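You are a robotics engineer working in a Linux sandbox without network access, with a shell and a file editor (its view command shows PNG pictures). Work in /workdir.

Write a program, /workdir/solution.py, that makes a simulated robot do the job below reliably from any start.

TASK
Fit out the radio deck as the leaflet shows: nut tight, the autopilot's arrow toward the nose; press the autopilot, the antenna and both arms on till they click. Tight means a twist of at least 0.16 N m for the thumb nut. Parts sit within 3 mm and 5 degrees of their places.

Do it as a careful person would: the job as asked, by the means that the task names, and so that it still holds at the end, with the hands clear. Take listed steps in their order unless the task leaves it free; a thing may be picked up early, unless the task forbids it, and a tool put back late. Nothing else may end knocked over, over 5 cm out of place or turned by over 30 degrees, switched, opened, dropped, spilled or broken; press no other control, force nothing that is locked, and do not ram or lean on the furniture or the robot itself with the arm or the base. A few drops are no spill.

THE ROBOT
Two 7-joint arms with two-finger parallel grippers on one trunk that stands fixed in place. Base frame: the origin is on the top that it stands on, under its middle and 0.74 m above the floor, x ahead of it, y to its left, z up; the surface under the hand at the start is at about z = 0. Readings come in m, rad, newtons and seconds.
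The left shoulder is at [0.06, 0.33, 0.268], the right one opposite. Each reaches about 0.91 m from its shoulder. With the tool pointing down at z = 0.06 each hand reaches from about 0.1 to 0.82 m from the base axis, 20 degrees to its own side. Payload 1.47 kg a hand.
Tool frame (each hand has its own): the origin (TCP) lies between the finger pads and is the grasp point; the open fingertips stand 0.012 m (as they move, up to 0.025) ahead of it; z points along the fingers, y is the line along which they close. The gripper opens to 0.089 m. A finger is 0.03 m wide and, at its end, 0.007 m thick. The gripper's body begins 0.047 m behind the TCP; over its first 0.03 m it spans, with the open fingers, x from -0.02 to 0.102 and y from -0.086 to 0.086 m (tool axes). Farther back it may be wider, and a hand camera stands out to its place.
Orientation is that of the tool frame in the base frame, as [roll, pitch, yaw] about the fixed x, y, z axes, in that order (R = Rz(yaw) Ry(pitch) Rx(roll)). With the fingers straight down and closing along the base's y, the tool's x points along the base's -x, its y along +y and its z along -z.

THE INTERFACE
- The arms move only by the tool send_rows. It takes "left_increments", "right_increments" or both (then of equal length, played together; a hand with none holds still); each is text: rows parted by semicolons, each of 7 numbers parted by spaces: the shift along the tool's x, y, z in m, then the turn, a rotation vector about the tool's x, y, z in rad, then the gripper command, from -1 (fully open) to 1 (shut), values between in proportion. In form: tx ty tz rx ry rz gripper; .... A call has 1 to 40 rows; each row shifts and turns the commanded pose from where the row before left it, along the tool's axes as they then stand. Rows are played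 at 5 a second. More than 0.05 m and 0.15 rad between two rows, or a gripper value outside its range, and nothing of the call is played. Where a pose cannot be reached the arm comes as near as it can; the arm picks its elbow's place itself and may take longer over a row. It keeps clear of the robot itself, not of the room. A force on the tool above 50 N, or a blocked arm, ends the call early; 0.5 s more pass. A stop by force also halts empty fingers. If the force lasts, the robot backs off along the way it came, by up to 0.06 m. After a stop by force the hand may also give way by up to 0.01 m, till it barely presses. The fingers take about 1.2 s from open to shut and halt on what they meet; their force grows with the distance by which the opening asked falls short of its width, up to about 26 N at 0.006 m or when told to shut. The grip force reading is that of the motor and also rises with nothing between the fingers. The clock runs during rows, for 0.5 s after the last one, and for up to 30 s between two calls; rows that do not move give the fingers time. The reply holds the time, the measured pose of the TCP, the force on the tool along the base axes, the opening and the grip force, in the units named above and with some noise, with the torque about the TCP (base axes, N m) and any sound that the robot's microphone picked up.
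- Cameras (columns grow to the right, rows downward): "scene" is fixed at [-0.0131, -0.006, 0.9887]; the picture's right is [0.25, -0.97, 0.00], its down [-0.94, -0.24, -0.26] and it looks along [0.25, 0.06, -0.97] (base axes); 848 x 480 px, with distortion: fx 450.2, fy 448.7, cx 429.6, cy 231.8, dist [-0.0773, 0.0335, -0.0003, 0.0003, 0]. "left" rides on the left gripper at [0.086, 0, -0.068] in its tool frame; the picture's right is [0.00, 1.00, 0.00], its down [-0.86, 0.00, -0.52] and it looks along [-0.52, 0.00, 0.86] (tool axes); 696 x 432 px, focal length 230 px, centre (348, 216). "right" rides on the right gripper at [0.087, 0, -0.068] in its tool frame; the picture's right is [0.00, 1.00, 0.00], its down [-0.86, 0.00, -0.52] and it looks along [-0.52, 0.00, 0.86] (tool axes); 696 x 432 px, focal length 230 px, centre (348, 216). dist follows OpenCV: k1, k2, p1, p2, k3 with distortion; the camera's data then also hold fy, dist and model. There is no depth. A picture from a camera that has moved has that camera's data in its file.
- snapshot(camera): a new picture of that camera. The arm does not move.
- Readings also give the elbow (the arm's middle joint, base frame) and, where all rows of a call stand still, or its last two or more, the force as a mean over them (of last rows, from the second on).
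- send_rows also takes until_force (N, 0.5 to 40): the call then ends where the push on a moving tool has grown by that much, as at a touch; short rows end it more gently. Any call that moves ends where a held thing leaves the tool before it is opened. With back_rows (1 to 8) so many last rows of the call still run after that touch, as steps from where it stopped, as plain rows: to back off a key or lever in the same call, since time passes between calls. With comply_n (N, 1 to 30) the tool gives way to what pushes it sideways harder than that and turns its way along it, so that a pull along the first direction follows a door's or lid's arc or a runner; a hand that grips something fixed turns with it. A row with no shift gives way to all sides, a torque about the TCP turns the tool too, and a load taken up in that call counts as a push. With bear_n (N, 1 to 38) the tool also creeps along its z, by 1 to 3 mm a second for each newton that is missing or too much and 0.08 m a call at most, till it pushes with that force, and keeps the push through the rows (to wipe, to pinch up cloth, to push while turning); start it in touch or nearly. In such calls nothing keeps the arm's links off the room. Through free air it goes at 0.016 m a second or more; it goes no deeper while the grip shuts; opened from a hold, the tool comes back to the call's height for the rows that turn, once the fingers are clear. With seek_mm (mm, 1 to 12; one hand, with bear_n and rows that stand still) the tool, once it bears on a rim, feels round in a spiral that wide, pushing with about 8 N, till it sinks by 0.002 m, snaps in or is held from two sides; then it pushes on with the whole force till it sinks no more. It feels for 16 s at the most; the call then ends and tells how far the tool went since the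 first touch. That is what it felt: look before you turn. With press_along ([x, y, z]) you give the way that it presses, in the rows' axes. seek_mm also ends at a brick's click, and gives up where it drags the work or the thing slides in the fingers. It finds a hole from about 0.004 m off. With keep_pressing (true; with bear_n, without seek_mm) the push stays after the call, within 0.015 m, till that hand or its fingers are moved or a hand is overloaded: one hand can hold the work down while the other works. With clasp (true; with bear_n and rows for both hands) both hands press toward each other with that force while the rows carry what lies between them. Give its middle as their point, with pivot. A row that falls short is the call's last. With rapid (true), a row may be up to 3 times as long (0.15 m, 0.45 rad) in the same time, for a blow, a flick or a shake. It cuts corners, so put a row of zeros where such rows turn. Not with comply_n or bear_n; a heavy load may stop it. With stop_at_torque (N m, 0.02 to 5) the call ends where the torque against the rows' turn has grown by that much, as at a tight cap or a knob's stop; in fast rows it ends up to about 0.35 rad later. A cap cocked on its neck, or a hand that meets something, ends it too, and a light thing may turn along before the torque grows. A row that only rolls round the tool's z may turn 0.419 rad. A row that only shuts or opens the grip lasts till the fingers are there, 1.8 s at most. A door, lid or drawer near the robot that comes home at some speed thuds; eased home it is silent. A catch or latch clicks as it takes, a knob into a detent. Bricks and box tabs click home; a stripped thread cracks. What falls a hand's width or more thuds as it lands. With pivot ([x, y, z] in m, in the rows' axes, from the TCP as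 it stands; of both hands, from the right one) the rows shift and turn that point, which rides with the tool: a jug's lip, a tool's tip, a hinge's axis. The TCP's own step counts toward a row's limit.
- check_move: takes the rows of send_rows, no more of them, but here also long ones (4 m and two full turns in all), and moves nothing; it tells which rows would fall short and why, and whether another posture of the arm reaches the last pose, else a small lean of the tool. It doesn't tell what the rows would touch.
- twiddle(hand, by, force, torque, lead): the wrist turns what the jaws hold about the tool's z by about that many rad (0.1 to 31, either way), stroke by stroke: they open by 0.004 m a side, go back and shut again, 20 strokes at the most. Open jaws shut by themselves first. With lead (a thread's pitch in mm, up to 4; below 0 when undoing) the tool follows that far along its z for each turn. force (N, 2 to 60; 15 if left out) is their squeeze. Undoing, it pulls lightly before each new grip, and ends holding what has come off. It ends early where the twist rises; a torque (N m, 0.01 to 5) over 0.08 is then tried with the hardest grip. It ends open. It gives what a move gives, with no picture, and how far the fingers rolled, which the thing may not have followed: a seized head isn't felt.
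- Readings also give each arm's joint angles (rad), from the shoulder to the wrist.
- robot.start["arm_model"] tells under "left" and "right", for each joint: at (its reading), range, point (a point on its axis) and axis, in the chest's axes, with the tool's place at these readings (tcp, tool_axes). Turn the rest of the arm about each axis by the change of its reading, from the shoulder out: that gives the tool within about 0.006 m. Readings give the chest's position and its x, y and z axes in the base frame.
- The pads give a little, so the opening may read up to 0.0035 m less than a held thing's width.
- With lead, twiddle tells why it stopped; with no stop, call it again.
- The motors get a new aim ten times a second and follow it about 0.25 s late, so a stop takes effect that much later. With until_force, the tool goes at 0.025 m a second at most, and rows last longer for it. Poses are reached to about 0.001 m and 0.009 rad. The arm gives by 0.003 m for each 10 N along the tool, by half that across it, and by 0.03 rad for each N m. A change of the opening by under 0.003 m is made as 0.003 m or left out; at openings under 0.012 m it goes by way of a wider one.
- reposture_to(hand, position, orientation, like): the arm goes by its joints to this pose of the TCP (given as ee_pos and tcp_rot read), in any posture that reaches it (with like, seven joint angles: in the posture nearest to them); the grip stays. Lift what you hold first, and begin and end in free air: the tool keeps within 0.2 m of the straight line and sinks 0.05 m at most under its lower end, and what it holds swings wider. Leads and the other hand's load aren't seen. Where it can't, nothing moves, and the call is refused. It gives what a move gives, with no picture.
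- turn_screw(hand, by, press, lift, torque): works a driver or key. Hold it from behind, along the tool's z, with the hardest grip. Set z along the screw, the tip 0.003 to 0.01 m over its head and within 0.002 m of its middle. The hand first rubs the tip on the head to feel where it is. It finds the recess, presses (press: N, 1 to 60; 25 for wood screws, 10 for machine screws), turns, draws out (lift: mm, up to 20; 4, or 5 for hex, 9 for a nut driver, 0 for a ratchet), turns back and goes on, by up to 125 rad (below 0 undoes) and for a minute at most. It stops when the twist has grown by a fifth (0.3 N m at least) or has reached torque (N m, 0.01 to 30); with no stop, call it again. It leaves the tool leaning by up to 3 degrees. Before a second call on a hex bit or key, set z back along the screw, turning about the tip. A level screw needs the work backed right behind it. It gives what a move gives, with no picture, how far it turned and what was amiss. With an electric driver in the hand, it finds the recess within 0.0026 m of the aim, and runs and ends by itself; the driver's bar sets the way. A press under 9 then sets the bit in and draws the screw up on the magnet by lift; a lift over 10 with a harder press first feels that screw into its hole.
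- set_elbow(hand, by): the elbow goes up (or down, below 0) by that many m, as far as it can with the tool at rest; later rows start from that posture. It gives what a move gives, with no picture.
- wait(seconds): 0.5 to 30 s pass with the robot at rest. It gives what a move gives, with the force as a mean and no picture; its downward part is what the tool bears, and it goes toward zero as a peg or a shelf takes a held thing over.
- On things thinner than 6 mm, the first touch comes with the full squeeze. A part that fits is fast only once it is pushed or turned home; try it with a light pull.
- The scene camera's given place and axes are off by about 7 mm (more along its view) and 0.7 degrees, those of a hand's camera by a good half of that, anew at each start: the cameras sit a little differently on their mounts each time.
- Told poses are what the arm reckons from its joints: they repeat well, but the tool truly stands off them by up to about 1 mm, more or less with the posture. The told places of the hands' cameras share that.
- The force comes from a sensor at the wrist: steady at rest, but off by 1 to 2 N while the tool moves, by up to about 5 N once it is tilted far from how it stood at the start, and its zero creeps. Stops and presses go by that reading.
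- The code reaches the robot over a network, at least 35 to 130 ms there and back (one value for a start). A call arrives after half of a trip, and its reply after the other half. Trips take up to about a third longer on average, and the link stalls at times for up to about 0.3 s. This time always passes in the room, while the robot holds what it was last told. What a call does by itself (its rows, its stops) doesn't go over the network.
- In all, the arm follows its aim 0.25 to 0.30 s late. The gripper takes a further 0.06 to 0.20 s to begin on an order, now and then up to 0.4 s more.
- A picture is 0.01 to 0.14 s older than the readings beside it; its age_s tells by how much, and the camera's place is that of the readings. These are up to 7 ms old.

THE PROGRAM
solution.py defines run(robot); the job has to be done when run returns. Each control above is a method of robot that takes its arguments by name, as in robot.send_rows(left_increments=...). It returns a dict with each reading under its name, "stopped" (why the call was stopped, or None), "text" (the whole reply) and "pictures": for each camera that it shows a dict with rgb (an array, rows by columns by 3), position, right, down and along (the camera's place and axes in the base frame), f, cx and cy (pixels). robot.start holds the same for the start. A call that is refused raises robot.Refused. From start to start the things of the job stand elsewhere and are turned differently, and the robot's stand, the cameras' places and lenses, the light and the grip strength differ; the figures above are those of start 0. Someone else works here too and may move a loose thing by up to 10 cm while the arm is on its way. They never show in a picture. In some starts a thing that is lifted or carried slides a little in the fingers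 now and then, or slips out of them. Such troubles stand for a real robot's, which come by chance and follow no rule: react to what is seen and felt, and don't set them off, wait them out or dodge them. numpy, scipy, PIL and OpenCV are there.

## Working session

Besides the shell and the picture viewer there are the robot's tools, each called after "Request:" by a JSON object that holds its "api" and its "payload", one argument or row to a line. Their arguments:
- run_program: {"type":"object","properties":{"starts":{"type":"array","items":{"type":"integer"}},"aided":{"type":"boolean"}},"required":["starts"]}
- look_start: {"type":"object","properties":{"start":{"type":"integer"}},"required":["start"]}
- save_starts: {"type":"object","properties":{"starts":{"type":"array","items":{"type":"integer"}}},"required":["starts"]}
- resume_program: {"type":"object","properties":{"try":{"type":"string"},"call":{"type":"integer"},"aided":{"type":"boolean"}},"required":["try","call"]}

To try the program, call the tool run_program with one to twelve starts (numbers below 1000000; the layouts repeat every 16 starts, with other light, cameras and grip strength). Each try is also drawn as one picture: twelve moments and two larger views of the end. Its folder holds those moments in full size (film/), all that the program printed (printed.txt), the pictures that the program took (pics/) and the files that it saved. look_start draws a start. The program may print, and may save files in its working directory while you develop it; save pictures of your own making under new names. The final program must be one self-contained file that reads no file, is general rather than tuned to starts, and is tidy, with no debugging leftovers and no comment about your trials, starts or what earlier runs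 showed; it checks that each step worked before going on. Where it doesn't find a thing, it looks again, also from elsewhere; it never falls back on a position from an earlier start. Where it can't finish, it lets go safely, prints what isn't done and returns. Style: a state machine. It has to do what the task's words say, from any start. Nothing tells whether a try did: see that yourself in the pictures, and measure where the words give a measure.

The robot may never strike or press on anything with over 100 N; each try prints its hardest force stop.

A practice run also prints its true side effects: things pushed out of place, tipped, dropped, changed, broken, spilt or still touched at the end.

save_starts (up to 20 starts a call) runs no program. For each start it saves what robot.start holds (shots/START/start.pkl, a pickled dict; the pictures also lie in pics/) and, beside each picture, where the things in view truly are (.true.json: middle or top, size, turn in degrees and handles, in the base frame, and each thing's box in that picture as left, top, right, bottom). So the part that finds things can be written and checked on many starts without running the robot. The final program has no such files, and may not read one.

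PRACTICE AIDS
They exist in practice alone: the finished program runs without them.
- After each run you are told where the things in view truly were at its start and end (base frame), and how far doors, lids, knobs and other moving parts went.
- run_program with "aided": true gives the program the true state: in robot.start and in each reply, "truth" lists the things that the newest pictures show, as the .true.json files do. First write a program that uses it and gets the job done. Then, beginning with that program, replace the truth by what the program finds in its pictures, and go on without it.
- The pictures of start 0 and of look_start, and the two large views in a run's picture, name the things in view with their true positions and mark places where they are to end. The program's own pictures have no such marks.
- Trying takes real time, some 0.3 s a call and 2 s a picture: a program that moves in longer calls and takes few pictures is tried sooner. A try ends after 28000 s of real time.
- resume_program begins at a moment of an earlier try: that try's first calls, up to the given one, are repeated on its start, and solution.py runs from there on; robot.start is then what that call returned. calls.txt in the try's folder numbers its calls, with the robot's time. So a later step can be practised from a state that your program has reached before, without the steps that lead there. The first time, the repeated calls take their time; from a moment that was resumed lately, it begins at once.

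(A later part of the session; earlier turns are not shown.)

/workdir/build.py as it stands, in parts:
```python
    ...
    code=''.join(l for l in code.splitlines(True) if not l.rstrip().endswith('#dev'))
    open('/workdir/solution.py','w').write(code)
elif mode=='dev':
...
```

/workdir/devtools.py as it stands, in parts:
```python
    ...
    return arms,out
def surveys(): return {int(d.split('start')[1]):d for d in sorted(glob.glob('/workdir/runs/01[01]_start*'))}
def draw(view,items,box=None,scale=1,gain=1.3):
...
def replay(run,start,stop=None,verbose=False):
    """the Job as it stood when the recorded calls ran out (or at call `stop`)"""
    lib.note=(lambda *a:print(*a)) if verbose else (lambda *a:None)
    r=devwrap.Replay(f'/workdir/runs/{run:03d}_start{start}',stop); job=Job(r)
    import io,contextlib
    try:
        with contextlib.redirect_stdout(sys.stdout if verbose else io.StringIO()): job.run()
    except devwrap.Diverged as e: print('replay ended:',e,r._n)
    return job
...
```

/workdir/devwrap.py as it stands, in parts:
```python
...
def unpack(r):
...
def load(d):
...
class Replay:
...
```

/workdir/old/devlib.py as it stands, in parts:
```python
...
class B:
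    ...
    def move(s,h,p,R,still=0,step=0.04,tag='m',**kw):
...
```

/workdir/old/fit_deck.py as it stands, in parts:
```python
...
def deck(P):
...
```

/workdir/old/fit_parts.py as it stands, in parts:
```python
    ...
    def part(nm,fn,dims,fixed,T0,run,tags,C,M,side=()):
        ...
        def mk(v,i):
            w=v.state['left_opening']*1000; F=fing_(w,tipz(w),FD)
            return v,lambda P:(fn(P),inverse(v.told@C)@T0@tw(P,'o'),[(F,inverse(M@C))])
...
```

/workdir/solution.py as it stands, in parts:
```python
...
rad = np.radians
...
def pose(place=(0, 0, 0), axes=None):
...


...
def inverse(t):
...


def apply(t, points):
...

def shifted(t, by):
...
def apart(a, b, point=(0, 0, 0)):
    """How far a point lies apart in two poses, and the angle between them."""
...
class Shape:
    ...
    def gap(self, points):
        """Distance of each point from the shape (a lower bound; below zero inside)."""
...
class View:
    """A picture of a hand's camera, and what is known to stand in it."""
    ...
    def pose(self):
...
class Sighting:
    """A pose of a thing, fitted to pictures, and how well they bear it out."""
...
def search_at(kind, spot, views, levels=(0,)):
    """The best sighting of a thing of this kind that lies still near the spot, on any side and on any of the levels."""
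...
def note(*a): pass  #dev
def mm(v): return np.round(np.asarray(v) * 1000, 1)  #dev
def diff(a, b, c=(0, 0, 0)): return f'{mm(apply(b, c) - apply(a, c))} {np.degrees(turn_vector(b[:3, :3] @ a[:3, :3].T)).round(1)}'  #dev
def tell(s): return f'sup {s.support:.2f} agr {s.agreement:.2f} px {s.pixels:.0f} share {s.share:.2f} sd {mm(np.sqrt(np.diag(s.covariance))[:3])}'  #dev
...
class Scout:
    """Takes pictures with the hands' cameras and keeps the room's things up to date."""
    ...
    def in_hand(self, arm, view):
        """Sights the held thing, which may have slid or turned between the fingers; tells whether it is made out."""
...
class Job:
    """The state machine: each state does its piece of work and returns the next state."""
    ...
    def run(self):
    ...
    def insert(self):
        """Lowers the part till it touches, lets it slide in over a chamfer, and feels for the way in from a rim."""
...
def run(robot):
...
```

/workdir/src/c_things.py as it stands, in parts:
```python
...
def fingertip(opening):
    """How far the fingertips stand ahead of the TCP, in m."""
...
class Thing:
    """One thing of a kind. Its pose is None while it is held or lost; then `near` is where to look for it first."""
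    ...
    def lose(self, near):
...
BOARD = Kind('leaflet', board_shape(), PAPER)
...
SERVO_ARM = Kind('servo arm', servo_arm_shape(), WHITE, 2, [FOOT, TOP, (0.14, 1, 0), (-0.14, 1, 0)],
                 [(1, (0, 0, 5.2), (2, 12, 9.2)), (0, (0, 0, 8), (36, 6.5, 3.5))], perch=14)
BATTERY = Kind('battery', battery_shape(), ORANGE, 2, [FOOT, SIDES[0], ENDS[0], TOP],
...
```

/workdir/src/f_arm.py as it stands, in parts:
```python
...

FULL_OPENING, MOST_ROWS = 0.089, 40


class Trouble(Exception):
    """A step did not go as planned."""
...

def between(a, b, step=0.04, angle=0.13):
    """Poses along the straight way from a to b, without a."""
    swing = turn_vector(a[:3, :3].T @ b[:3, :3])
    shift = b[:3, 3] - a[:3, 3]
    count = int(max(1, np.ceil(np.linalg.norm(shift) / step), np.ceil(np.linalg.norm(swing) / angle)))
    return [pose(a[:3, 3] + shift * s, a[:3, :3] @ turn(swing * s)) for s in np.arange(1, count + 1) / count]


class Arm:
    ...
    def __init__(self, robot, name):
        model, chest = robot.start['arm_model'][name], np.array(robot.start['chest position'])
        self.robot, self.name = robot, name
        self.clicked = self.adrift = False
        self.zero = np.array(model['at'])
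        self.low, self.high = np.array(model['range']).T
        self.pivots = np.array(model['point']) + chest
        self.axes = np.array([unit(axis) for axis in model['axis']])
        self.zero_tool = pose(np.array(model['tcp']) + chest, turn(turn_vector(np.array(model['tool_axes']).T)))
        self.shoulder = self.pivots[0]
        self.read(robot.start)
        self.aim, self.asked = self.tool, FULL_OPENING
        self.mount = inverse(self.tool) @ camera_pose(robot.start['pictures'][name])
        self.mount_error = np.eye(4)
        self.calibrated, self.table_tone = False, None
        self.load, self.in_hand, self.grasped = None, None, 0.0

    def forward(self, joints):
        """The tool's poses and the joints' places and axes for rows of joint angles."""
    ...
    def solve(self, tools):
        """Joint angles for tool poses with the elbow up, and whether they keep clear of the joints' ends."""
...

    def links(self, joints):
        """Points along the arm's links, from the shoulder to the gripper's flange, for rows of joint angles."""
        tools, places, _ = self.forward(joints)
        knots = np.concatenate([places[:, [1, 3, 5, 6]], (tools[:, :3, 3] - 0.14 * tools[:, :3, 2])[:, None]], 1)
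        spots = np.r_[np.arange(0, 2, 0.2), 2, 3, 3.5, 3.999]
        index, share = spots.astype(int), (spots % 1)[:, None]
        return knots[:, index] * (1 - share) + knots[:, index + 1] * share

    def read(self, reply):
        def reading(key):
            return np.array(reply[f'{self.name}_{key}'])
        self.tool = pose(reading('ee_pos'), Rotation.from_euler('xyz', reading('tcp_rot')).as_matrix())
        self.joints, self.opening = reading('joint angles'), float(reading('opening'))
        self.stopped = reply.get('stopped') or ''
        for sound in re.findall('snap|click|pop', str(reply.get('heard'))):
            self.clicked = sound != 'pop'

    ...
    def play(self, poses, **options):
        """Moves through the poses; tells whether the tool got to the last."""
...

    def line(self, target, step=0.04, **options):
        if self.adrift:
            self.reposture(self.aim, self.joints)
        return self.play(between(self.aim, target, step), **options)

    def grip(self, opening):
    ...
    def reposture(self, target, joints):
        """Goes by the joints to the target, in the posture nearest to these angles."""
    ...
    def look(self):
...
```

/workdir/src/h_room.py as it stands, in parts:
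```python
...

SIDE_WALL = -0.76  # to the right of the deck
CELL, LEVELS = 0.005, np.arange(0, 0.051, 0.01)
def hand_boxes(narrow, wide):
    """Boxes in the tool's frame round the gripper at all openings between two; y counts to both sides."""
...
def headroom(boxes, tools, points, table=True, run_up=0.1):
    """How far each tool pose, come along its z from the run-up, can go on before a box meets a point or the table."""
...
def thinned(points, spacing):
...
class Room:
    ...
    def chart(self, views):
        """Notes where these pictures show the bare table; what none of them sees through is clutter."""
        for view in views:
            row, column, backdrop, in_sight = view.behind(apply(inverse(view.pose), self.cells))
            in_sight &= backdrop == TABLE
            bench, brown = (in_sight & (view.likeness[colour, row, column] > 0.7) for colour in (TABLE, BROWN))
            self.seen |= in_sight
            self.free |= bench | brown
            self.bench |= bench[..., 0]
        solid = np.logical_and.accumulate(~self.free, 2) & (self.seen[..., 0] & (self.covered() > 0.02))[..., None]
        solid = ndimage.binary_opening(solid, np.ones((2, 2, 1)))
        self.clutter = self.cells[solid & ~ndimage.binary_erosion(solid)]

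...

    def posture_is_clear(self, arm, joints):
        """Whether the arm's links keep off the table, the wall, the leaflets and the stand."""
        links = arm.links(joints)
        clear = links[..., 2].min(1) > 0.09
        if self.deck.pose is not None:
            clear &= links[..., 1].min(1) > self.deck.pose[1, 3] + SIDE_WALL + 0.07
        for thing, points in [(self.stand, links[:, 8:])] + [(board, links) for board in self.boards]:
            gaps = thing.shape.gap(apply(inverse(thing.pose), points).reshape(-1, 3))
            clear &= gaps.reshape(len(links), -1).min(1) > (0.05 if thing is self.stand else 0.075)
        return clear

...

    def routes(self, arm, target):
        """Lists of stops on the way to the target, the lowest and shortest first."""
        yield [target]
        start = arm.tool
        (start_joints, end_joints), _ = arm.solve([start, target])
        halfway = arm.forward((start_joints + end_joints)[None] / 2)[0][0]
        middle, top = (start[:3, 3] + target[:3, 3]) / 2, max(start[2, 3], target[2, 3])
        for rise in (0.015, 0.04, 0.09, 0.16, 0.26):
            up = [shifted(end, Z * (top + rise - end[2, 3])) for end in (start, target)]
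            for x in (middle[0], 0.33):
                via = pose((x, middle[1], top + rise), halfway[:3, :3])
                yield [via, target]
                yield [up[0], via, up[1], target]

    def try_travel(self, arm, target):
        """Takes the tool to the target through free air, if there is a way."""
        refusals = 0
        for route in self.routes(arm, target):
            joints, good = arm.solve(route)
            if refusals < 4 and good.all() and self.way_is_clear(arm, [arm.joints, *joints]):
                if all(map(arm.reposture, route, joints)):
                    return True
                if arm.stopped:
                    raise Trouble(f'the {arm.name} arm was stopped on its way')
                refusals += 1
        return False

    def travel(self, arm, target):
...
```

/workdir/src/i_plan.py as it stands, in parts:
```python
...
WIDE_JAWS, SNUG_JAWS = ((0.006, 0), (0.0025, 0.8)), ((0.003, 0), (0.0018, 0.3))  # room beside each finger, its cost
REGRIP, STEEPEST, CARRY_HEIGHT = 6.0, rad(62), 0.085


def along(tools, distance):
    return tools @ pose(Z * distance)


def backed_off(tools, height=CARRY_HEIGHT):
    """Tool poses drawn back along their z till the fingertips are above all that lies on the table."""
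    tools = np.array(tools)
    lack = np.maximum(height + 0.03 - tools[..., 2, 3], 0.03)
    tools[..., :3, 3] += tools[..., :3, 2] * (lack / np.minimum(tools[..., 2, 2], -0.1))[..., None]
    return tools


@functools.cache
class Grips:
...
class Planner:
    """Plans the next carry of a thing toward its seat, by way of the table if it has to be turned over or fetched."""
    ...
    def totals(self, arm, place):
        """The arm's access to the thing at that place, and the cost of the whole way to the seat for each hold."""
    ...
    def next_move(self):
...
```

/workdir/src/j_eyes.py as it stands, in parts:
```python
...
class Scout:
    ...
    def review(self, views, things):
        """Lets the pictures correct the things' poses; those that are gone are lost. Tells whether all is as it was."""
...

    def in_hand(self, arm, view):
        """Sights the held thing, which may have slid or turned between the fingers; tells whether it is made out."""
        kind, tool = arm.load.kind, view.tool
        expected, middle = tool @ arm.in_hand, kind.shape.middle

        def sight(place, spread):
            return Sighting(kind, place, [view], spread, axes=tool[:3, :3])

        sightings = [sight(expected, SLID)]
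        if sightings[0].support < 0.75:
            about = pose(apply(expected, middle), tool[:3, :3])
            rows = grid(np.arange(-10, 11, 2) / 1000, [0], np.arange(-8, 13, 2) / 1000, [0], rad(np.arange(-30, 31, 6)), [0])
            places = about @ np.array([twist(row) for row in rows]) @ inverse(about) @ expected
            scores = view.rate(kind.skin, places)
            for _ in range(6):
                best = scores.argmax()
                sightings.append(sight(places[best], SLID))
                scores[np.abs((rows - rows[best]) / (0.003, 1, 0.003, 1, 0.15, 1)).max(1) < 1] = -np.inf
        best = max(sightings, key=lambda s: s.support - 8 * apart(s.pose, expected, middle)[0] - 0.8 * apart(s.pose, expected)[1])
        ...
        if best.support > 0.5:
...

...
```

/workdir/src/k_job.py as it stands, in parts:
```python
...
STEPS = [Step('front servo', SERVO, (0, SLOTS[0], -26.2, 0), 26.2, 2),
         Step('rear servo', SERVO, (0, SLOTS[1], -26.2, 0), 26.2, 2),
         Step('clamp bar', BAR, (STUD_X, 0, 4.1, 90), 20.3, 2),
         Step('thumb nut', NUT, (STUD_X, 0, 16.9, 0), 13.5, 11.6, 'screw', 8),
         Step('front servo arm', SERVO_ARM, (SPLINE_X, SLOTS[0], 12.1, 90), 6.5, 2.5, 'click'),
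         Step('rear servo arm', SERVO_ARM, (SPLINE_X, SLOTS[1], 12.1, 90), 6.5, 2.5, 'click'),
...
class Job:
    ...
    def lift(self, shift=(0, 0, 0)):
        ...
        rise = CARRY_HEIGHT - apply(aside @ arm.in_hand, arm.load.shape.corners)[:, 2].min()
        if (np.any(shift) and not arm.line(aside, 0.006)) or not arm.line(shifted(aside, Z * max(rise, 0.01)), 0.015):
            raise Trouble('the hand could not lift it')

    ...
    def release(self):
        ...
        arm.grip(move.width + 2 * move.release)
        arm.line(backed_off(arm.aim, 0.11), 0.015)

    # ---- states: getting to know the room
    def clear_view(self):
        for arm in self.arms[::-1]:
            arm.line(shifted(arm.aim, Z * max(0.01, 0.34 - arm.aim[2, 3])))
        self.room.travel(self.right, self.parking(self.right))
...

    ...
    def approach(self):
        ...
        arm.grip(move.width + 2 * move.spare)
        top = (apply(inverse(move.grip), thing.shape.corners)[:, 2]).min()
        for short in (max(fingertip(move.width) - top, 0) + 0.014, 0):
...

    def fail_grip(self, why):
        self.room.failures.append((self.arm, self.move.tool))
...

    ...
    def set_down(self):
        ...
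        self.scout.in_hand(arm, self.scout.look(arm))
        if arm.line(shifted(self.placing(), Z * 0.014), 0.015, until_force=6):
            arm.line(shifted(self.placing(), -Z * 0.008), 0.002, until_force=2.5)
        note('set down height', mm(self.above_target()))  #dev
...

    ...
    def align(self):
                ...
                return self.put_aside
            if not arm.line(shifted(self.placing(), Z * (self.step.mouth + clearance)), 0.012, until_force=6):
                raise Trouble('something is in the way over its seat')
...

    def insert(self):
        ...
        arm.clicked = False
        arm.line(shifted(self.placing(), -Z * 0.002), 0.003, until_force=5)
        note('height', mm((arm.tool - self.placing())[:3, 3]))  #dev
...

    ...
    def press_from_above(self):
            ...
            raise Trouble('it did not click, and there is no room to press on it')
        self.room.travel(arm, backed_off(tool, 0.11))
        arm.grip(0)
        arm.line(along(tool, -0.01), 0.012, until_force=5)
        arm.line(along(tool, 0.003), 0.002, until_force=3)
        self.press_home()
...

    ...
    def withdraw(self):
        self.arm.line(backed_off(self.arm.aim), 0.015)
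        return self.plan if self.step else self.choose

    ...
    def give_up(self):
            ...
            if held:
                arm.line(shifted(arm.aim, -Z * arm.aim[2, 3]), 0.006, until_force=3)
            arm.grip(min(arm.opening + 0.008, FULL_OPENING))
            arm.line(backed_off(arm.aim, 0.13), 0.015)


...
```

```bash
cd /workdir && W=200 ./lg 18 6 "STEP antenna" 110 | grep -v "^  #.* rp "
```

```text
==== STEP antenna
move left 10.8 [0.1529 0.0001 0.0212] tip [ 7.  -4.5 50.8] z [-0.9659 -0.2588  0.    ] 0.013699999999999999 0.006 0.006 [0. 0. 0.]
  #219 sr l t=504.7 p=[0.3614, 0.2874, 0.1155] f=[0.4, 0.0, 0.2] w=0.026
hover [ 0.5  0.  -0. ] [-0.  -0.   0.4] sup 0.95 agr 0.42 px 1611 share 1.00 sd [0.2 0.3 0.4]
  #221 sr l n=4 {'until_force': 6} t=507.1 p=[0.3618, 0.2875, 0.0809] f=[0.4, -0.1, 0.6] w=0.026
hover [-0.2  0.  -0. ] [-0.  -0.  -0.2] sup 0.95 agr 0.36 px 2248 share 1.00 sd [0.1 0.3 0.4]
  #223 sr l n=4 {'until_force': 6} t=509.4 p=[0.3616, 0.2877, 0.0517] f=[0.5, 0.1, 0.5] w=0.026
  #224 sr l t=510.8 p=[0.3616, 0.2876, 0.0517] f=[0.2, -0.1, 0.7] w=0.0139
  #226 sr l t=513.1 p=[0.3619, 0.2875, 0.1364] f=[0.3, -0.1, 0.1] w=0.0139
  loose * [-0.   0.5  2.2] [ 0.6 -3.1 -0.1] sup 0.95 agr 0.26 px 2996 share 0.96 sd [0.5 0.2 0.6]
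  #229 sr l n=5 {'until_force': 6} t=519.3 p=[0.1991, 0.025, 0.0669] f=[0.3, 0.0, 0.3] w=0.0139
  #230 sr l n=11 {'until_force': 2.5} t=521.8 p=[0.1994, 0.0243, 0.0533] f=[0.3, 0.2, 0.9] w=0.0139 stopped in row 9 (left hand): TOUCH
set down height 0.1
  #231 sr l t=522.8 p=[0.1993, 0.0243, 0.0533] f=[0.4, 0.0, 0.5] w=0.026
  #232 sr l t=524.7 p=[0.1983, 0.0299, 0.1406] f=[0.3, -0.1, 0.2] w=0.026
move left 4.2 final tip [ 3.5  0.  46.4] z [ 0.7071  0.     -0.7071] 0.042 0.006 0.003 [0. 0. 0.]
  #234 sr l t=530.5 p=[0.2883, 0.0491, 0.1156] f=[0.3, 0.0, 0.5] w=0.0539
hover [ 0.7  2.2 -0. ] [-0.  0.  4.] sup 0.69 agr 0.23 px 1348 share 1.00 sd [0.3 0.4 0.4]
  #236 sr l t=532.1 p=[0.3163, 0.06, 0.1447] f=[0.3, 0.1, -0.1] w=0.0539
move left 4.2 final tip [-3.5  0.  46.4] z [-0.7071  0.     -0.7071] 0.042 0.006 0.003 [0. 0. 0.]
  #238 sr l t=534.7 p=[0.2855, 0.0605, 0.1146] f=[0.4, -0.2, 0.4] w=0.0539
hover [-0.3  0.7 -0. ] [ 0.  -0.   0.4] sup 0.61 agr 0.27 px 1377 share 1.00 sd [0.3 0.4 0.4]
  #240 sr l n=8 {'until_force': 6} t=538.9 p=[0.2348, 0.0395, 0.0605] f=[0.7, -0.2, 0.3] w=0.0539
hover [-0.1  0.3  0. ] [ 0.  -0.  -1.1] sup 0.70 agr 0.28 px 2408 share 1.00 sd [0.2 0.2 0.4]
  #242 sr l n=4 {'until_force': 6} t=541.5 p=[0.2175, 0.0312, 0.0416] f=[-1.3, 2.2, 1.5] w=0.0539 stopped in row 4 (left hand): TOUCH
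TROUBLE the hand met something on its way down
  #243 sr l t=543.5 p=[0.2851, 0.0602, 0.1156] f=[0.3, -0.2, -0.2] w=0.0539
move left 7.2 final tip [-3.5  0.  46.4] z [-0.7071  0.     -0.7071] 0.042 0.006 0.003 [0. 0. 0.]
  #245 sr l t=546.4 p=[0.2855, 0.0601, 0.1151] f=[0.4, -0.1, 0.4] w=0.0539
hover [ 0.4 -0.  -0. ] [ 0.  -0.   1.2] sup 0.61 agr 0.27 px 1363 share 1.00 sd [0.3 0.4 0.4]
  #247 sr l n=8 {'until_force': 6} t=550.6 p=[0.235, 0.0403, 0.0608] f=[0.3, -0.4, 0.2] w=0.0539
hover [-0.3 -0.2  0. ] [-0.  -0.  -0.9] sup 0.71 agr 0.29 px 2380 share 1.00 sd [0.2 0.2 0.4]
  #249 sr l n=4 {'until_force': 6} t=553.3 p=[0.2185, 0.0307, 0.0417] f=[-0.1, 0.8, 1.2] w=0.0539 stopped in row 4 (left hand): TOUCH
TROUBLE the hand met something on its way down
  #250 sr l t=555.4 p=[0.2855, 0.0606, 0.1154] f=[0.2, 0.0, 0.1] w=0.0539
move left 9.0 [0.1593 0.0274 0.0042] tip [ 3.   0.  49.9] z [1. 0. 0.] 0.042 0.006 0.006 [0. 0. 0.]
  #255 sr l t=565.9 p=[0.1992, 0.0227, 0.1151] f=[0.7, 0.0, 0.6] w=0.0539
hover [-1.7  1.5  0. ] [-0.  -0.   0.2] sup 0.68 agr 0.37 px 1907 share 1.00 sd [0.4 0.5 0.4]
  #257 sr l n=4 {'until_force': 6} t=568.5 p=[0.1973, 0.0245, 0.0791] f=[0.3, 0.0, 0.6] w=0.0539
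hover [-1.2  3.4 -0.1] [ 0.   0.  -3.7] sup 1.00 agr 0.41 px 2832 share 1.00 sd [0.3 0.2 0.3]
  #259 sr l n=4 {'until_force': 6} t=571.1 p=[0.1972, 0.0248, 0.0414] f=[0.5, 0.0, 0.3] w=0.0539
  #260 sr l t=573.0 p=[0.1973, 0.0246, 0.0416] f=[0.6, -0.2, 0.4] w=0.0415
  #262 sr l t=575.2 p=[0.1973, 0.0254, 0.1269] f=[0.5, -0.2, -0.2] w=0.0415
  loose * [-0.5  0.2  0. ] [ 0.1 -0.1  0.6] sup 0.90 agr 0.30 px 4808 share 1.00 sd [0.4 0.2 0.5]
in hand [-0.5  0.3  0.1] [ 0.  -0.   0.1] sup 0.90 agr 0.29 px 4796 share 1.00 sd [0.3 0.2 0.3]
  #265 sr l n=5 {'until_force': 6} t=580.8 p=[0.1907, 0.0018, 0.0553] f=[0.4, -0.3, 0.2] w=0.0412
  #266 sr l n=11 {'until_force': 2.5} t=583.1 p=[0.1909, 0.0019, 0.0415] f=[0.7, 0.0, 1.3] w=0.0412 stopped in row 9 (left hand): TOUCH
set down height 0.5
  #267 sr l t=584.1 p=[0.1908, 0.002, 0.0415] f=[0.6, -0.3, 0.3] w=0.0542
  #268 sr l t=586.3 p=[0.1623, 0.0259, 0.1407] f=[0.5, 0.0, 0.1] w=0.0542
move left 2.7 final tip [-0.1  0.  44.1] z [ 0.5    0.    -0.866] 0.042 0.006 0.003 [0. 0. 0.]
  #270 sr l t=590.0 p=[0.2515, -0.0496, 0.1152] f=[0.5, 0.1, 0.3] w=0.0542
hover [-0.  -0.4 -0.1] [0.  0.  2.7] sup 0.86 agr 0.39 px 1779 share 1.00 sd [1.6 2.1 0.4]
  #272 sr l n=7 {'until_force': 6} t=593.8 p=[0.2216, -0.0202, 0.0648] f=[0.4, 0.1, 0.5] w=0.0542
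hover [-2.6  1.9 -0.3] [0. 0. 1.] sup 0.84 agr 0.47 px 3252 share 1.00 sd [1.4 1.9 0.2]
  #274 sr l n=4 {'until_force': 6} t=596.5 p=[0.2017, -0.0043, 0.0367] f=[0.6, -0.3, 0.4] w=0.0542
  #275 sr l t=598.4 p=[0.202, -0.0045, 0.0369] f=[0.5, -0.1, 0.5] w=0.0415
  #277 sr l t=600.6 p=[0.2019, -0.0043, 0.1223] f=[0.4, 0.0, -0.1] w=0.0415
deck [-0.2 -0.3  0.4] [-0. -0. -0.] sup 0.95 agr 0.47 px 9450 share 0.33 sd [0.1 0.2 0.4]
  loose * [ 1.4  0.3 -3.4] [ 0.2 -3.8  0.5] sup 0.91 agr 0.51 px 5748 share 1.00 sd [1.4 0.5 0.4]
  #280 sr l n=3 {'until_force': 6} t=605.5 p=[0.3013, 0.2358, 0.1212] f=[0.1, -0.6, -0.2] w=0.0415
deck [-0.  -0.4  0.8] [-0. -0. -0.] sup 0.98 agr 0.47 px 11500 share 0.29 sd [0.1 0.2 0.3]
  loose * [-0.1 -0.  -0.4] [-0.  -1.1 -0.2] sup 0.87 agr 0.53 px 5800 share 1.00 sd [1.4 0.5 0.4]
in hand [ 0.1 -0.  -0.2] [-0. -0. -0.] sup 0.81 agr 0.54 px 5756 share 1.00 sd [0.3 0.2 0.3]
  #282 sr l n=1 {'until_force': 6} t=607.0 p=[0.301, 0.2359, 0.1187] f=[0.6, 0.1, 0.0] w=0.0415
  #283 sr l n=8 {'until_force': 5} t=608.4 p=[0.3012, 0.2351, 0.114] f=[0.6, -0.1, 0.9] w=0.0415 stopped in row 4 (left hand): TOUCH
height [ 0.5 -0.6 16.5]
  #284 sr l n=14 {'bear_n': 8, 'press_along': [-0.5555464768926439, -0.00897882809880585, 0.8314370046240085], 'comply_n': 1.5} t=611.8 p=[0.3013, 0.2342, 0.1139] f=[0.3, 0.7, 8.4] w=0.0415
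slide height [ 0.6 -1.5 16.4]
  #285 sr l n=2 {'bear_n': 10, 'press_along': [-0.566292014239837, -0.005433656581847773, 0.8241867688724069], 'seek_mm': 4} t=615.8 p=[0.301, 0.2341, 0.0982] f=[0.1, 0.2, 2.5] w=0.0412 stopped in row
seek height [ 0.3 -1.6  0.7]
  #286 sr l n=8 {'bear_n': 8, 'press_along': [-0.5328796446411953, 0.005578604018500105, 0.8461726558476577], 'comply_n': 1.5} t=618.0 p=[0.3009, 0.2337, 0.0977] f=[-0.4, 1.5, 8.2] w=0.0412
slide height [ 0.2 -2.   0.2]
  #287 sr l n=8 {'bear_n': 10, 'press_along': [-0.537103921254637, 0.0038739635357611935, 0.8435071844266747], 'comply_n': 2} t=620.2 p=[0.3004, 0.2338, 0.0975] f=[0.6, 1.4, 10.1] w=0.0412
press height [-0.3 -1.9  0. ]
  #288 sr l n=8 {'bear_n': 22, 'press_along': [-0.5387898780831217, 0.003026589248243672, 0.8424347494214], 'comply_n': 2} t=622.4 p=[0.3004, 0.2351, 0.0961] f=[-1.0, 1.7, 21.3] w=0.0412  | heard: sna
press height [-0.3 -0.6 -1.4]
  #289 sr l t=623.9 p=[0.3003, 0.2351, 0.0961] f=[0.6, -0.1, 0.3] w=0.048
  #291 sr l t=626.1 p=[0.2755, 0.2202, 0.14] f=[0.5, -0.1, 0.3] w=0.048
fitted antenna [-0.9  0.3 -4.1] [-0.5 -0.1  1.4] sup 0.85 agr 0.62 px 2826 share 1.00 sd [1.8 1.8 1.1]
  #293 sr l t=628.1 p=[0.2758, 0.2203, 0.1398] f=[0.7, -0.1, 0.3] w=0.0887
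fitted antenna [-0.2  0.5 -0.4] [-0.2  0.6  0.3] sup 0.97 agr 0.39 px 7620 share 0.99 sd [0.5 0.5 0.2]
  #300 sr l t=640.6 p=[0.3124, 0.2416, 0.1602] f=[0.6, 0.1, 0.3] w=0.0887
fitted servo [ 0.9 -0.4 -0.3] [-0.4 -0.6  0.2] sup 0.97 agr 0.02 px 1989 share 0.50 sd [0.2 0.4 0.5]
fitted servo [ 0.7 -0.4 -0.6] [-0.8  0.1 -0. ] sup 0.99 agr 0.05 px 2437 share 0.44 sd [0.2 0.4 0.5]
fitted clamp bar [ 0.8  0.1 -0.4] [ 0.9 -0.2 -0.6] sup 0.71 agr 0.57 px 3563 share 0.72 sd [0.2 0.2 0.4]
fitted thumb nut [ 0.4  0.1 -1.1] [-0.1 -1.9  1.9] sup 0.90 agr 0.38 px 2660 share 1.00 sd [0.2 0.2 0.3]
fitted servo arm [ 0.5 -0.6  1.1] [-0.7 -0.7 -0.1] sup 0.97 agr 0.58 px 1448 share 1.00 sd [0.3 0.2 0.4]
fitted servo arm [0.3 0.4 0.7] [0.6 1.1 0.5] sup 0.87 agr 0.59 px 1790 share 1.00 sd [0.2 0.3 0.3]
fitted battery [-0.2  0.4 -0. ] [-0.3 -0.8 -0.4] sup 0.87 agr 0.44 px 8648 share 1.00 sd [0.2 0.2 0.3]
fitted autopilot [ 0.7  0.2 -0.1] [-2.1 -0.4  0.2] sup 0.86 agr 0.45 px 6440 share 1.00 sd [0.2 0.1 0.3]
```

```bash
cd /workdir && cat > dev/t_hand.py <<'E'
"""collect (kind, view, expected in_hand) of every in_hand call into cache/hand_RUN_START.pkl by replaying the run's own solution"""
import sys,importlib.util,pickle,io,contextlib,os
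sys.path.insert(0,'/workdir'); import devwrap,numpy as np
os.makedirs('/workdir/cache',exist_ok=True)
for a in sys.argv[1:]:
    d='/workdir/runs/'+a
    spec=importlib.util.spec_from_file_location('old',d+'/solution.py'); m=importlib.util.module_from_spec(spec); spec.loader.exec_module(m)
    m.note=lambda *a:None
    r=devwrap.Replay(d); job=m.Job(r); out=[]; orig=m.Scout.in_hand
    def spy(self,arm,view):
        rec=dict(n=r._n,kind=arm.load.kind.name,in_hand=arm.in_hand.copy(),arm=arm.name,mount_error=arm.mount_error.copy(),tone=arm.table_tone,opening=arm.opening,
                 things=[(t.kind.name,t.pose.copy()) for t in self.room.things()])
        res=orig(self,arm,view); rec['after']=arm.in_hand.copy(); out.append(rec); return res
    m.Scout.in_hand=spy
    try:
        with contextlib.redirect_stdout(io.StringIO()): job.run()
    except (devwrap.Diverged,Exception) as e: print(a,'ended',repr(e)[:80],r._n)
    pickle.dump(out,open(f'/workdir/cache/hand_{a}.pkl','wb')); print(a,len(out))
E
(./py dev/t_hand.py 018_start5 018_start6 018_start7 018_start8 015_start0 > /tmp/o1 2>&1 & ./py dev/t_hand.py 018_start4 018_start17 015_start1 015_start2 015_start3 > /tmp/o2 2>&1; wait); cat /tmp/o1 /tmp/o2; ./py - <<'E'
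import devwrap
c=devwrap.load('runs/018_start5')
for n,(name,k,r) in enumerate(c):
    if name=='snapshot' and 48<n<60: print(n,[t for t in r['truth'] if 'servo' in t['name'] and 'arm' not in t['name']] if isinstance(r['truth'],list) else r['truth'])
E
```

```text
018_start5 30
018_start6 22
018_start7 19
018_start8 20
015_start0 ended AttributeError("'NoneType' object has no attribute 'seat'") 201
015_start0 18
018_start4 19
018_start17 1
015_start1 12
015_start2 ended AttributeError("'NoneType' object has no attribute 'seat'") 214
015_start2 18
015_start3 6
50 [{'name': 'tail servo', 'centre': [0.362, 0.118, 0.03], 'size': [0.054, 0.02, 0.044], 'yaw': 0.0, 'tilt': 0, 'foot_top_z': [0.008, 0.053]}, {'name': 'tail servo', 'centre': [0.431, 0.206, 0.022], 'size': [0.054, 0.02, 0.044], 'yaw': -2.0, 'tilt': 0, 'foot_top_z': [0.0, 0.045]}]
53 [{'name': 'tail servo', 'centre': [0.362, 0.118, 0.03], 'size': [0.054, 0.02, 0.044], 'yaw': 0.0, 'tilt': 0, 'foot_top_z': [0.008, 0.053]}, {'name': 'tail servo', 'centre': [0.369, 0.063, 0.103], 'size': [0.054, 0.02, 0.044], 'yaw': 0.0, 'tilt': 30, 'foot_top_z': [0.07, 0.136]}]
56 [{'name': 'tail servo', 'centre': [0.362, 0.118, 0.03], 'size': [0.054, 0.02, 0.044], 'yaw': 0.0, 'tilt': 0, 'foot_top_z': [0.008, 0.053]}, {'name': 'tail servo', 'centre': [0.369, 0.063, 0.103], 'size': [0.054, 0.02, 0.044], 'yaw': 0.0, 'tilt': 30, 'foot_top_z': [0.07, 0.136]}]
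59 [{'name': 'tail servo', 'centre': [0.362, 0.118, 0.03], 'size': [0.054, 0.02, 0.044], 'yaw': 0.0, 'tilt': 0, 'foot_top_z': [0.008, 0.053]}, {'name': 'tail servo', 'centre': [0.343, -0.055, 0.103], 'size': [0.054, 0.02, 0.044], 'yaw': -60.0, 'tilt': 30, 'foot_top_z': [0.07, 0.136]}]
```

```bash
cd /workdir && rm -rf bak/src_d && cp -r src bak/src_d && cat >> devtools.py <<'E'
def old_job(run,start,stop=None):
    """replays a run with its own solution.py"""
    import importlib.util,io,contextlib
    d=f'/workdir/runs/{run:03d}_start{start}'
    spec=importlib.util.spec_from_file_location('old',d+'/solution.py'); m=importlib.util.module_from_spec(spec); spec.loader.exec_module(m)
    m.note=lambda *a:None
    r=devwrap.Replay(d,stop); job=m.Job(r)
    try:
        with contextlib.redirect_stdout(io.StringIO()): job.run()
    except devwrap.Diverged as e: pass
    return job,m
def state(run,start,stop=None):
    """the state of a recorded run before call `stop`, as a Job of the present code (cached)"""
    import os
    f=f'/workdir/cache/state_{run}_{start}_{stop}.pkl'
    if not os.path.exists(f):
        j,m=old_job(run,start,stop); L=j.room.loose
        s=dict(deck=j.room.deck.pose,boards=[b.pose for b in j.room.boards],loose=[(t.kind.name,t.pose,t.fixed,t.near) for t in L],
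               room={k:getattr(j.room,k) for k in('seen','free','bench','clutter')},step=j.step and j.step.name,thing=j.thing and L.index(j.thing),arm=j.arm.name,
               arms=[({k:getattr(a,k) for k in('tool','joints','opening','aim','asked','mount_error','calibrated','table_tone','in_hand','grasped')},a.load and L.index(a.load)) for a in j.arms])
        pickle.dump(s,open(f,'wb'))
    s=pickle.load(open(f,'rb')); j=Job(devwrap.Replay(f'/workdir/runs/{run:03d}_start{start}')); room=j.room
    room.deck.pose=s['deck']; room.boards=[Thing(BOARD,p) for p in s['boards']]; vars(room).update(s['room'])
    for t,(n,p,fx,near) in zip(room.loose,s['loose']): assert t.kind.name==n; t.pose,t.fixed,t.near=p,fx,near
    for a,(v,load) in zip(j.arms,s['arms']): vars(a).update(v); a.load=None if load is None else room.loose[load]
    j.step=next((x for x in STEPS if x.name==s['step']),None); j.thing=None if s['thing'] is None else room.loose[s['thing']]; j.arm=j.left if s['arm']=='left' else j.right
    j.calls=j.left.robot._c
    return j
def view_at(j,n):
    """picture n of the run that state() came from, with that state's calibration"""
    name,k,r=j.calls[n]; arm=j.left if k['camera']=='left' else j.right
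    m=next(x[2] for x in j.calls[n::-1] if isinstance(x[2],dict) and 'left_opening' in x[2]); keep=arm.opening; arm.opening=float(m[arm.name+'_opening'])
    v=View(devwrap.unpack(r)['pictures'][arm.name],arm); arm.opening=keep; v.n=n; v.truth=r.get('truth'); return v
E
./py - <<'E'
import re
def sub(f,a,b,n=1):
    s=open('src/'+f).read(); assert s.count(a)>=1,(f,a); assert n==0 or s.count(a)==n,(f,a,s.count(a)); open('src/'+f,'w').write(s.replace(a,b))
# links
s=open('src/f_arm.py').read(); i=s.index('    def links('); k=s.index('    def read(')
s=s[:i]+'''    def links(self, joints):
        """Points along the arm's links, from the shoulder to the hand's camera, for rows of joint angles."""
        tools, places, axes = self.forward(joints)
        shoulder, upper_arm, elbow, wrist = places[:, [1, 2, 3, 5]].transpose(1, 0, 2)
        forearm = wrist - axes[:, 4] * (axes[:, 4] * (wrist - elbow)).sum(1, keepdims=True)
        housing, flange, camera = (tools[:, :3] @ (x, 0, z, 1) for x, z in ((0, -0.27), (0, -0.14), (0.07, -0.09)))
        legs = [(shoulder, upper_arm, 5), (elbow, forearm, 2), (forearm, wrist, 6), (housing, flange, 3), (camera, camera, 1)]
        return np.concatenate([np.linspace(*leg, axis=1) for leg in legs], 1)

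'''+s[k:]
open('src/f_arm.py','w').write(s)
sub('f_arm.py','''    def line(self, target, step=0.04, **options):
        if self.adrift:
            self.reposture(self.aim, self.joints)
        return self.play(between(self.aim, target, step), **options)
''','''    def line(self, *targets, step=0.015, **options):
        """Goes straight to one target after the other, in rows of that step."""
        if self.adrift:
            self.reposture(self.aim, self.joints)
        return self.play([row for a, b in zip([self.aim, *targets], targets) for row in between(a, b, step)], **options)

    def back_off(self):
        """Draws the fingers off what lies between them and takes them above the things on the table."""
        self.line(along(self.aim, -DRAW), backed_off(self.aim))
''')
sub('f_arm.py','''def between(a, b''','''def along(tools, distance):
    return tools @ pose(Z * distance)


def backed_off(tools):
    """Tool poses drawn back along their z and then raised above all that lies on the table."""
    tools = along(tools, -DRAW)
    tools[..., 2, 3] = np.maximum(tools[..., 2, 3], HOVER_HEIGHT)
    return tools


def between(a, b''')
sub('f_arm.py','FULL_OPENING, MOST_ROWS = 0.089, 40\n','FULL_OPENING, MOST_ROWS = 0.089, 40\nDRAW, HOVER_HEIGHT, CARRY_HEIGHT = 0.045, 0.12, 0.085\n')
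s=open('src/i_plan.py').read(); i=s.index('def along('); k=s.index('@functools.cache')
open('src/i_plan.py','w').write(s[:i]+s[k:])
sub('i_plan.py','REGRIP, STEEPEST, CARRY_HEIGHT = 6.0, rad(62), 0.085','REGRIP, STEEPEST = 6.0, rad(62)')
# room
sub('h_room.py','SIDE_WALL = -0.76  # to the right of the deck','SIDE_WALL, BACK_WALL = -0.76, 0.383  # from the deck')
s=open('src/h_room.py').read(); i=s.index('    def posture_is_clear('); k=s.index('    def routes(')
s=s[:i]+'''    def leeway(self, arm, joints):
        """By how much more than they must the arm's links keep off the table, the walls, the leaflets and the stand."""
        links = arm.links(joints)
        gaps = [links[:, :-1, 2] - 0.09]
        if self.deck.pose is not None:
            x, y = self.deck.pose[:2, 3]
            gaps += [links[..., 1] - (y + SIDE_WALL + 0.07), x + BACK_WALL - 0.065 - links[..., 0]]
        for board in self.boards:
            points = apply(inverse(board.pose), links[:, :-1]).reshape(-1, 3)
            gaps.append(board.shape.gap(points).reshape(len(links), -1) - 0.075)
        posts = [(arm.shoulder, links[:, 10:-1], 0.1), (arm.shoulder * (1, -1, 1.1), links[:, :-1], 0.135), (Z, links[:, :-1], 0.085)]
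        for top, points, need in posts:
            gaps.append(np.linalg.norm(np.maximum(points - top, (-9, -9, 0)), axis=2) - need)
        return np.hstack(gaps).min(1)

    def strain(self, arm, tools):
        """What speaks against each tool pose for the arm: endless where it is out of reach."""
        if not len(tools):
            return np.zeros(0)
        joints, good = arm.solve(tools)
        leeway = self.leeway(arm, joints)
        cost = (0.25 * (joints[:, 6] / 2.85) ** 4 + 0.3 * (joints[:, 4] / 1.9) ** 2 + np.maximum(1.1 - joints[:, 3], 0)
                + 20 * np.maximum(0.025 - leeway, 0))
        return np.where(good & (leeway > 0), cost, np.inf)

    def way_is_clear(self, arm, stops):
        """Whether the arm and its load get by the joints from one posture to the next without coming near anything."""
        joints = np.vstack([np.linspace(start, end, int(np.abs(end - start).max() / 0.04) + 2)[1:]
                            for start, end in zip(stops, stops[1:])])
        if self.leeway(arm, joints).min() < min(self.leeway(arm, stops[0][None])[0], 0) - 0.006:
            return False
        tools, berth = arm.forward(joints)[0], np.array([-1, 1])[:, None] * 0.006
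        points = np.vstack([self.clutter] + [apply(t.pose, t.shape.cloud) for t in self.things(self.stand)])
        points = thinned(points[points[:, 2] > tools[:, 2, 3].min() - 0.13], 0.006)
        boxes = hand_boxes(0.011, arm.opening) * ((1, 0, 1), (1, 1, 1))
        clear = headroom(boxes + berth, tools, points, run_up=0) > 0
        if arm.load:
            corners, places = arm.load.shape.corners, tools @ arm.in_hand
            clear &= headroom((corners.min(0), corners.max(0)) + berth[None], places, points, table=False, run_up=0) > 0
            clear &= (places[:, 2, :3] @ corners.T).min(1) + places[:, 2, 3] > 0.006
        return clear.all()

'''+s[k:]
open('src/h_room.py','w').write(s)
sub('h_room.py','''                if all(map(arm.reposture, route, joints)):
                    return True
                if arm.stopped:
                    raise Trouble(f'the {arm.name} arm was stopped on its way')
                refusals += 1
        return False
''','''                for stop, angles in zip(route, joints):
                    before = arm.tool, arm.joints
                    if not arm.reposture(stop, angles):
                        break
                else:
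                    return True
                if arm.stopped:
                    arm.reposture(*before)
                    return False
                refusals += 1
        return False
''')
# job
f='k_job.py'
sub(f,"not arm.line(aside, 0.006)) or not arm.line(shifted(aside, Z * max(rise, 0.01)), 0.015)","not arm.line(aside, step=0.006)) or not arm.line(shifted(aside, Z * max(rise, 0.01)))")
sub(f,"        arm.line(backed_off(arm.aim, 0.11), 0.015)\n","        arm.back_off()\n",2)
sub(f,"arm.line(shifted(arm.aim, Z * max(0.01, 0.34 - arm.aim[2, 3])))","arm.line(shifted(arm.aim, Z * max(0.01, 0.34 - arm.aim[2, 3])), step=0.04)")
sub(f,"Z * 0.014), 0.015, until","Z * 0.014), until")
sub(f,"-Z * 0.008), 0.002,","-Z * 0.008), step=0.002,")
sub(f,"clearance)), 0.012, until","clearance)), until")
sub(f,"-Z * 0.002), 0.003,","-Z * 0.002), step=0.003,")
sub(f,"backed_off(tool, 0.11)","backed_off(tool)")
sub(f,"along(tool, -0.01), 0.012,","along(tool, -0.01),")
sub(f,"along(tool, 0.003), 0.002,","along(tool, 0.003), step=0.002,")
sub(f,"        self.arm.line(backed_off(self.arm.aim), 0.015)\n","        if self.arm.aim[2, 3] < HOVER_HEIGHT - 0.005:\n            self.arm.back_off()\n")
sub(f,"-Z * arm.aim[2, 3]), 0.006,","-Z * arm.aim[2, 3]), step=0.006,")
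sub(f,"            arm.line(backed_off(arm.aim, 0.13), 0.015)\n","            arm.back_off()\n")
s=open('src/k_job.py').read(); i=s.index('        top = (apply(inverse(move.grip)'); k=s.index('    def fail_grip(')
s=s[:i]+'''        nearest = apply(inverse(move.grip), thing.shape.corners)[:, 2].min()
        short = max(fingertip(move.width) - nearest, 0) + 0.014
        for leg in ((max(DRAW, short + 0.004), short), (short - 0.003, 0)):
            view = scout.look(arm, thing)
            if not scout.follow(thing, move.source, view):
                raise Trouble('the part is not where it was')
            move.source = thing.pose
            neighbours = [t for t in room.things(thing) if not t.fixed and np.linalg.norm(t.middle - thing.middle) < 0.17]
            shift, angle = apart(planned, move.source, thing.shape.middle)
            if not scout.review([view], neighbours) or shift > 0.004 or angle > rad(7):
                return self.withdraw
            if not arm.line(*(along(move.tool, -distance) for distance in leg), step=0.012, until_force=6):
                thing.lose(thing.middle)
                self.fail_grip('the hand met something on its way down')
        return self.grasp

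'''+s[k:]
open('src/k_job.py','w').write(s)
sub('j_eyes.py','''    def in_hand(self''','''    def follow(self, thing, place, view):
        """Sights a thing anew from close by; tells whether it still lies about there."""
        sighting = Sighting(thing.kind, place, [view])
        note('hover', diff(place, sighting.pose), tell(sighting))  #dev
        if sighting.support < 0.85:
            other = search_at(thing.kind, apply(place, thing.kind.anchor), [view])
            other and note('  other', diff(place, other.pose), tell(other))  #dev
            if other and other.sound and other.merit > sighting.merit + 0.08:
                sighting = other
        thing.pose = sighting.pose
        if sighting.support < 0.55 or sighting.agreement < 0.08:
            thing.lose(thing.middle)
        return thing.pose is not None

    def in_hand(self''')
sub('c_things.py',"(0, (0, 0, 8), (36, 6.5, 3.5))], perch=14)","(2, (0, 0, 5), (8, 8, 10)), (0, (0, 0, 8), (36, 6.5, 3.5))], perch=14)")
E
./py build.py dev && cat > /tmp/a.py <<'E'
from devtools import *
lib.note=print
j=state(15,1); print(j.step.name, mm(j.thing.pose), [mm(b.pose[:2]) for b in j.room.boards])
p=Planner(j.room,j.arms,j.thing,j.step)
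for arm in j.arms:
    acc,tot=p.totals(arm,j.thing.pose); print(arm.name,np.isfinite(acc.costs).any(1).sum(),np.isfinite(acc.costs+p.grips.costs).any(1).sum(),tot.min())
try:
    m=p.next_move(); print(m.cost,m.final,m.grip,m.way_out)
except Trouble as e: print(e)
E
./py /tmp/a.py
```

```text
rear servo arm [[ 280.3   39.4 -959.1  505.5]
 [ 949.8  132.9  283.1  247.4]
 [ 138.6 -990.3   -0.1    6. ]
 [   0.     0.     0.  1000. ]] [array([[1000. ,    2.7,    4.8,  523.9],
       [  -2.7, 1000. ,    0.9,  370.7]]), array([[1000. ,   -0.2,    0.5,  530.7],
       [   0.2, 1000. ,    0.1, -191.6]]), array([[1000. ,    7.5,    1.2,  538.9],
       [  -7.5, 1000. ,   -0.4,  975.9]])]
left 98 0 inf
right 118 0 inf
no hand can take the servo arm where it lies
```

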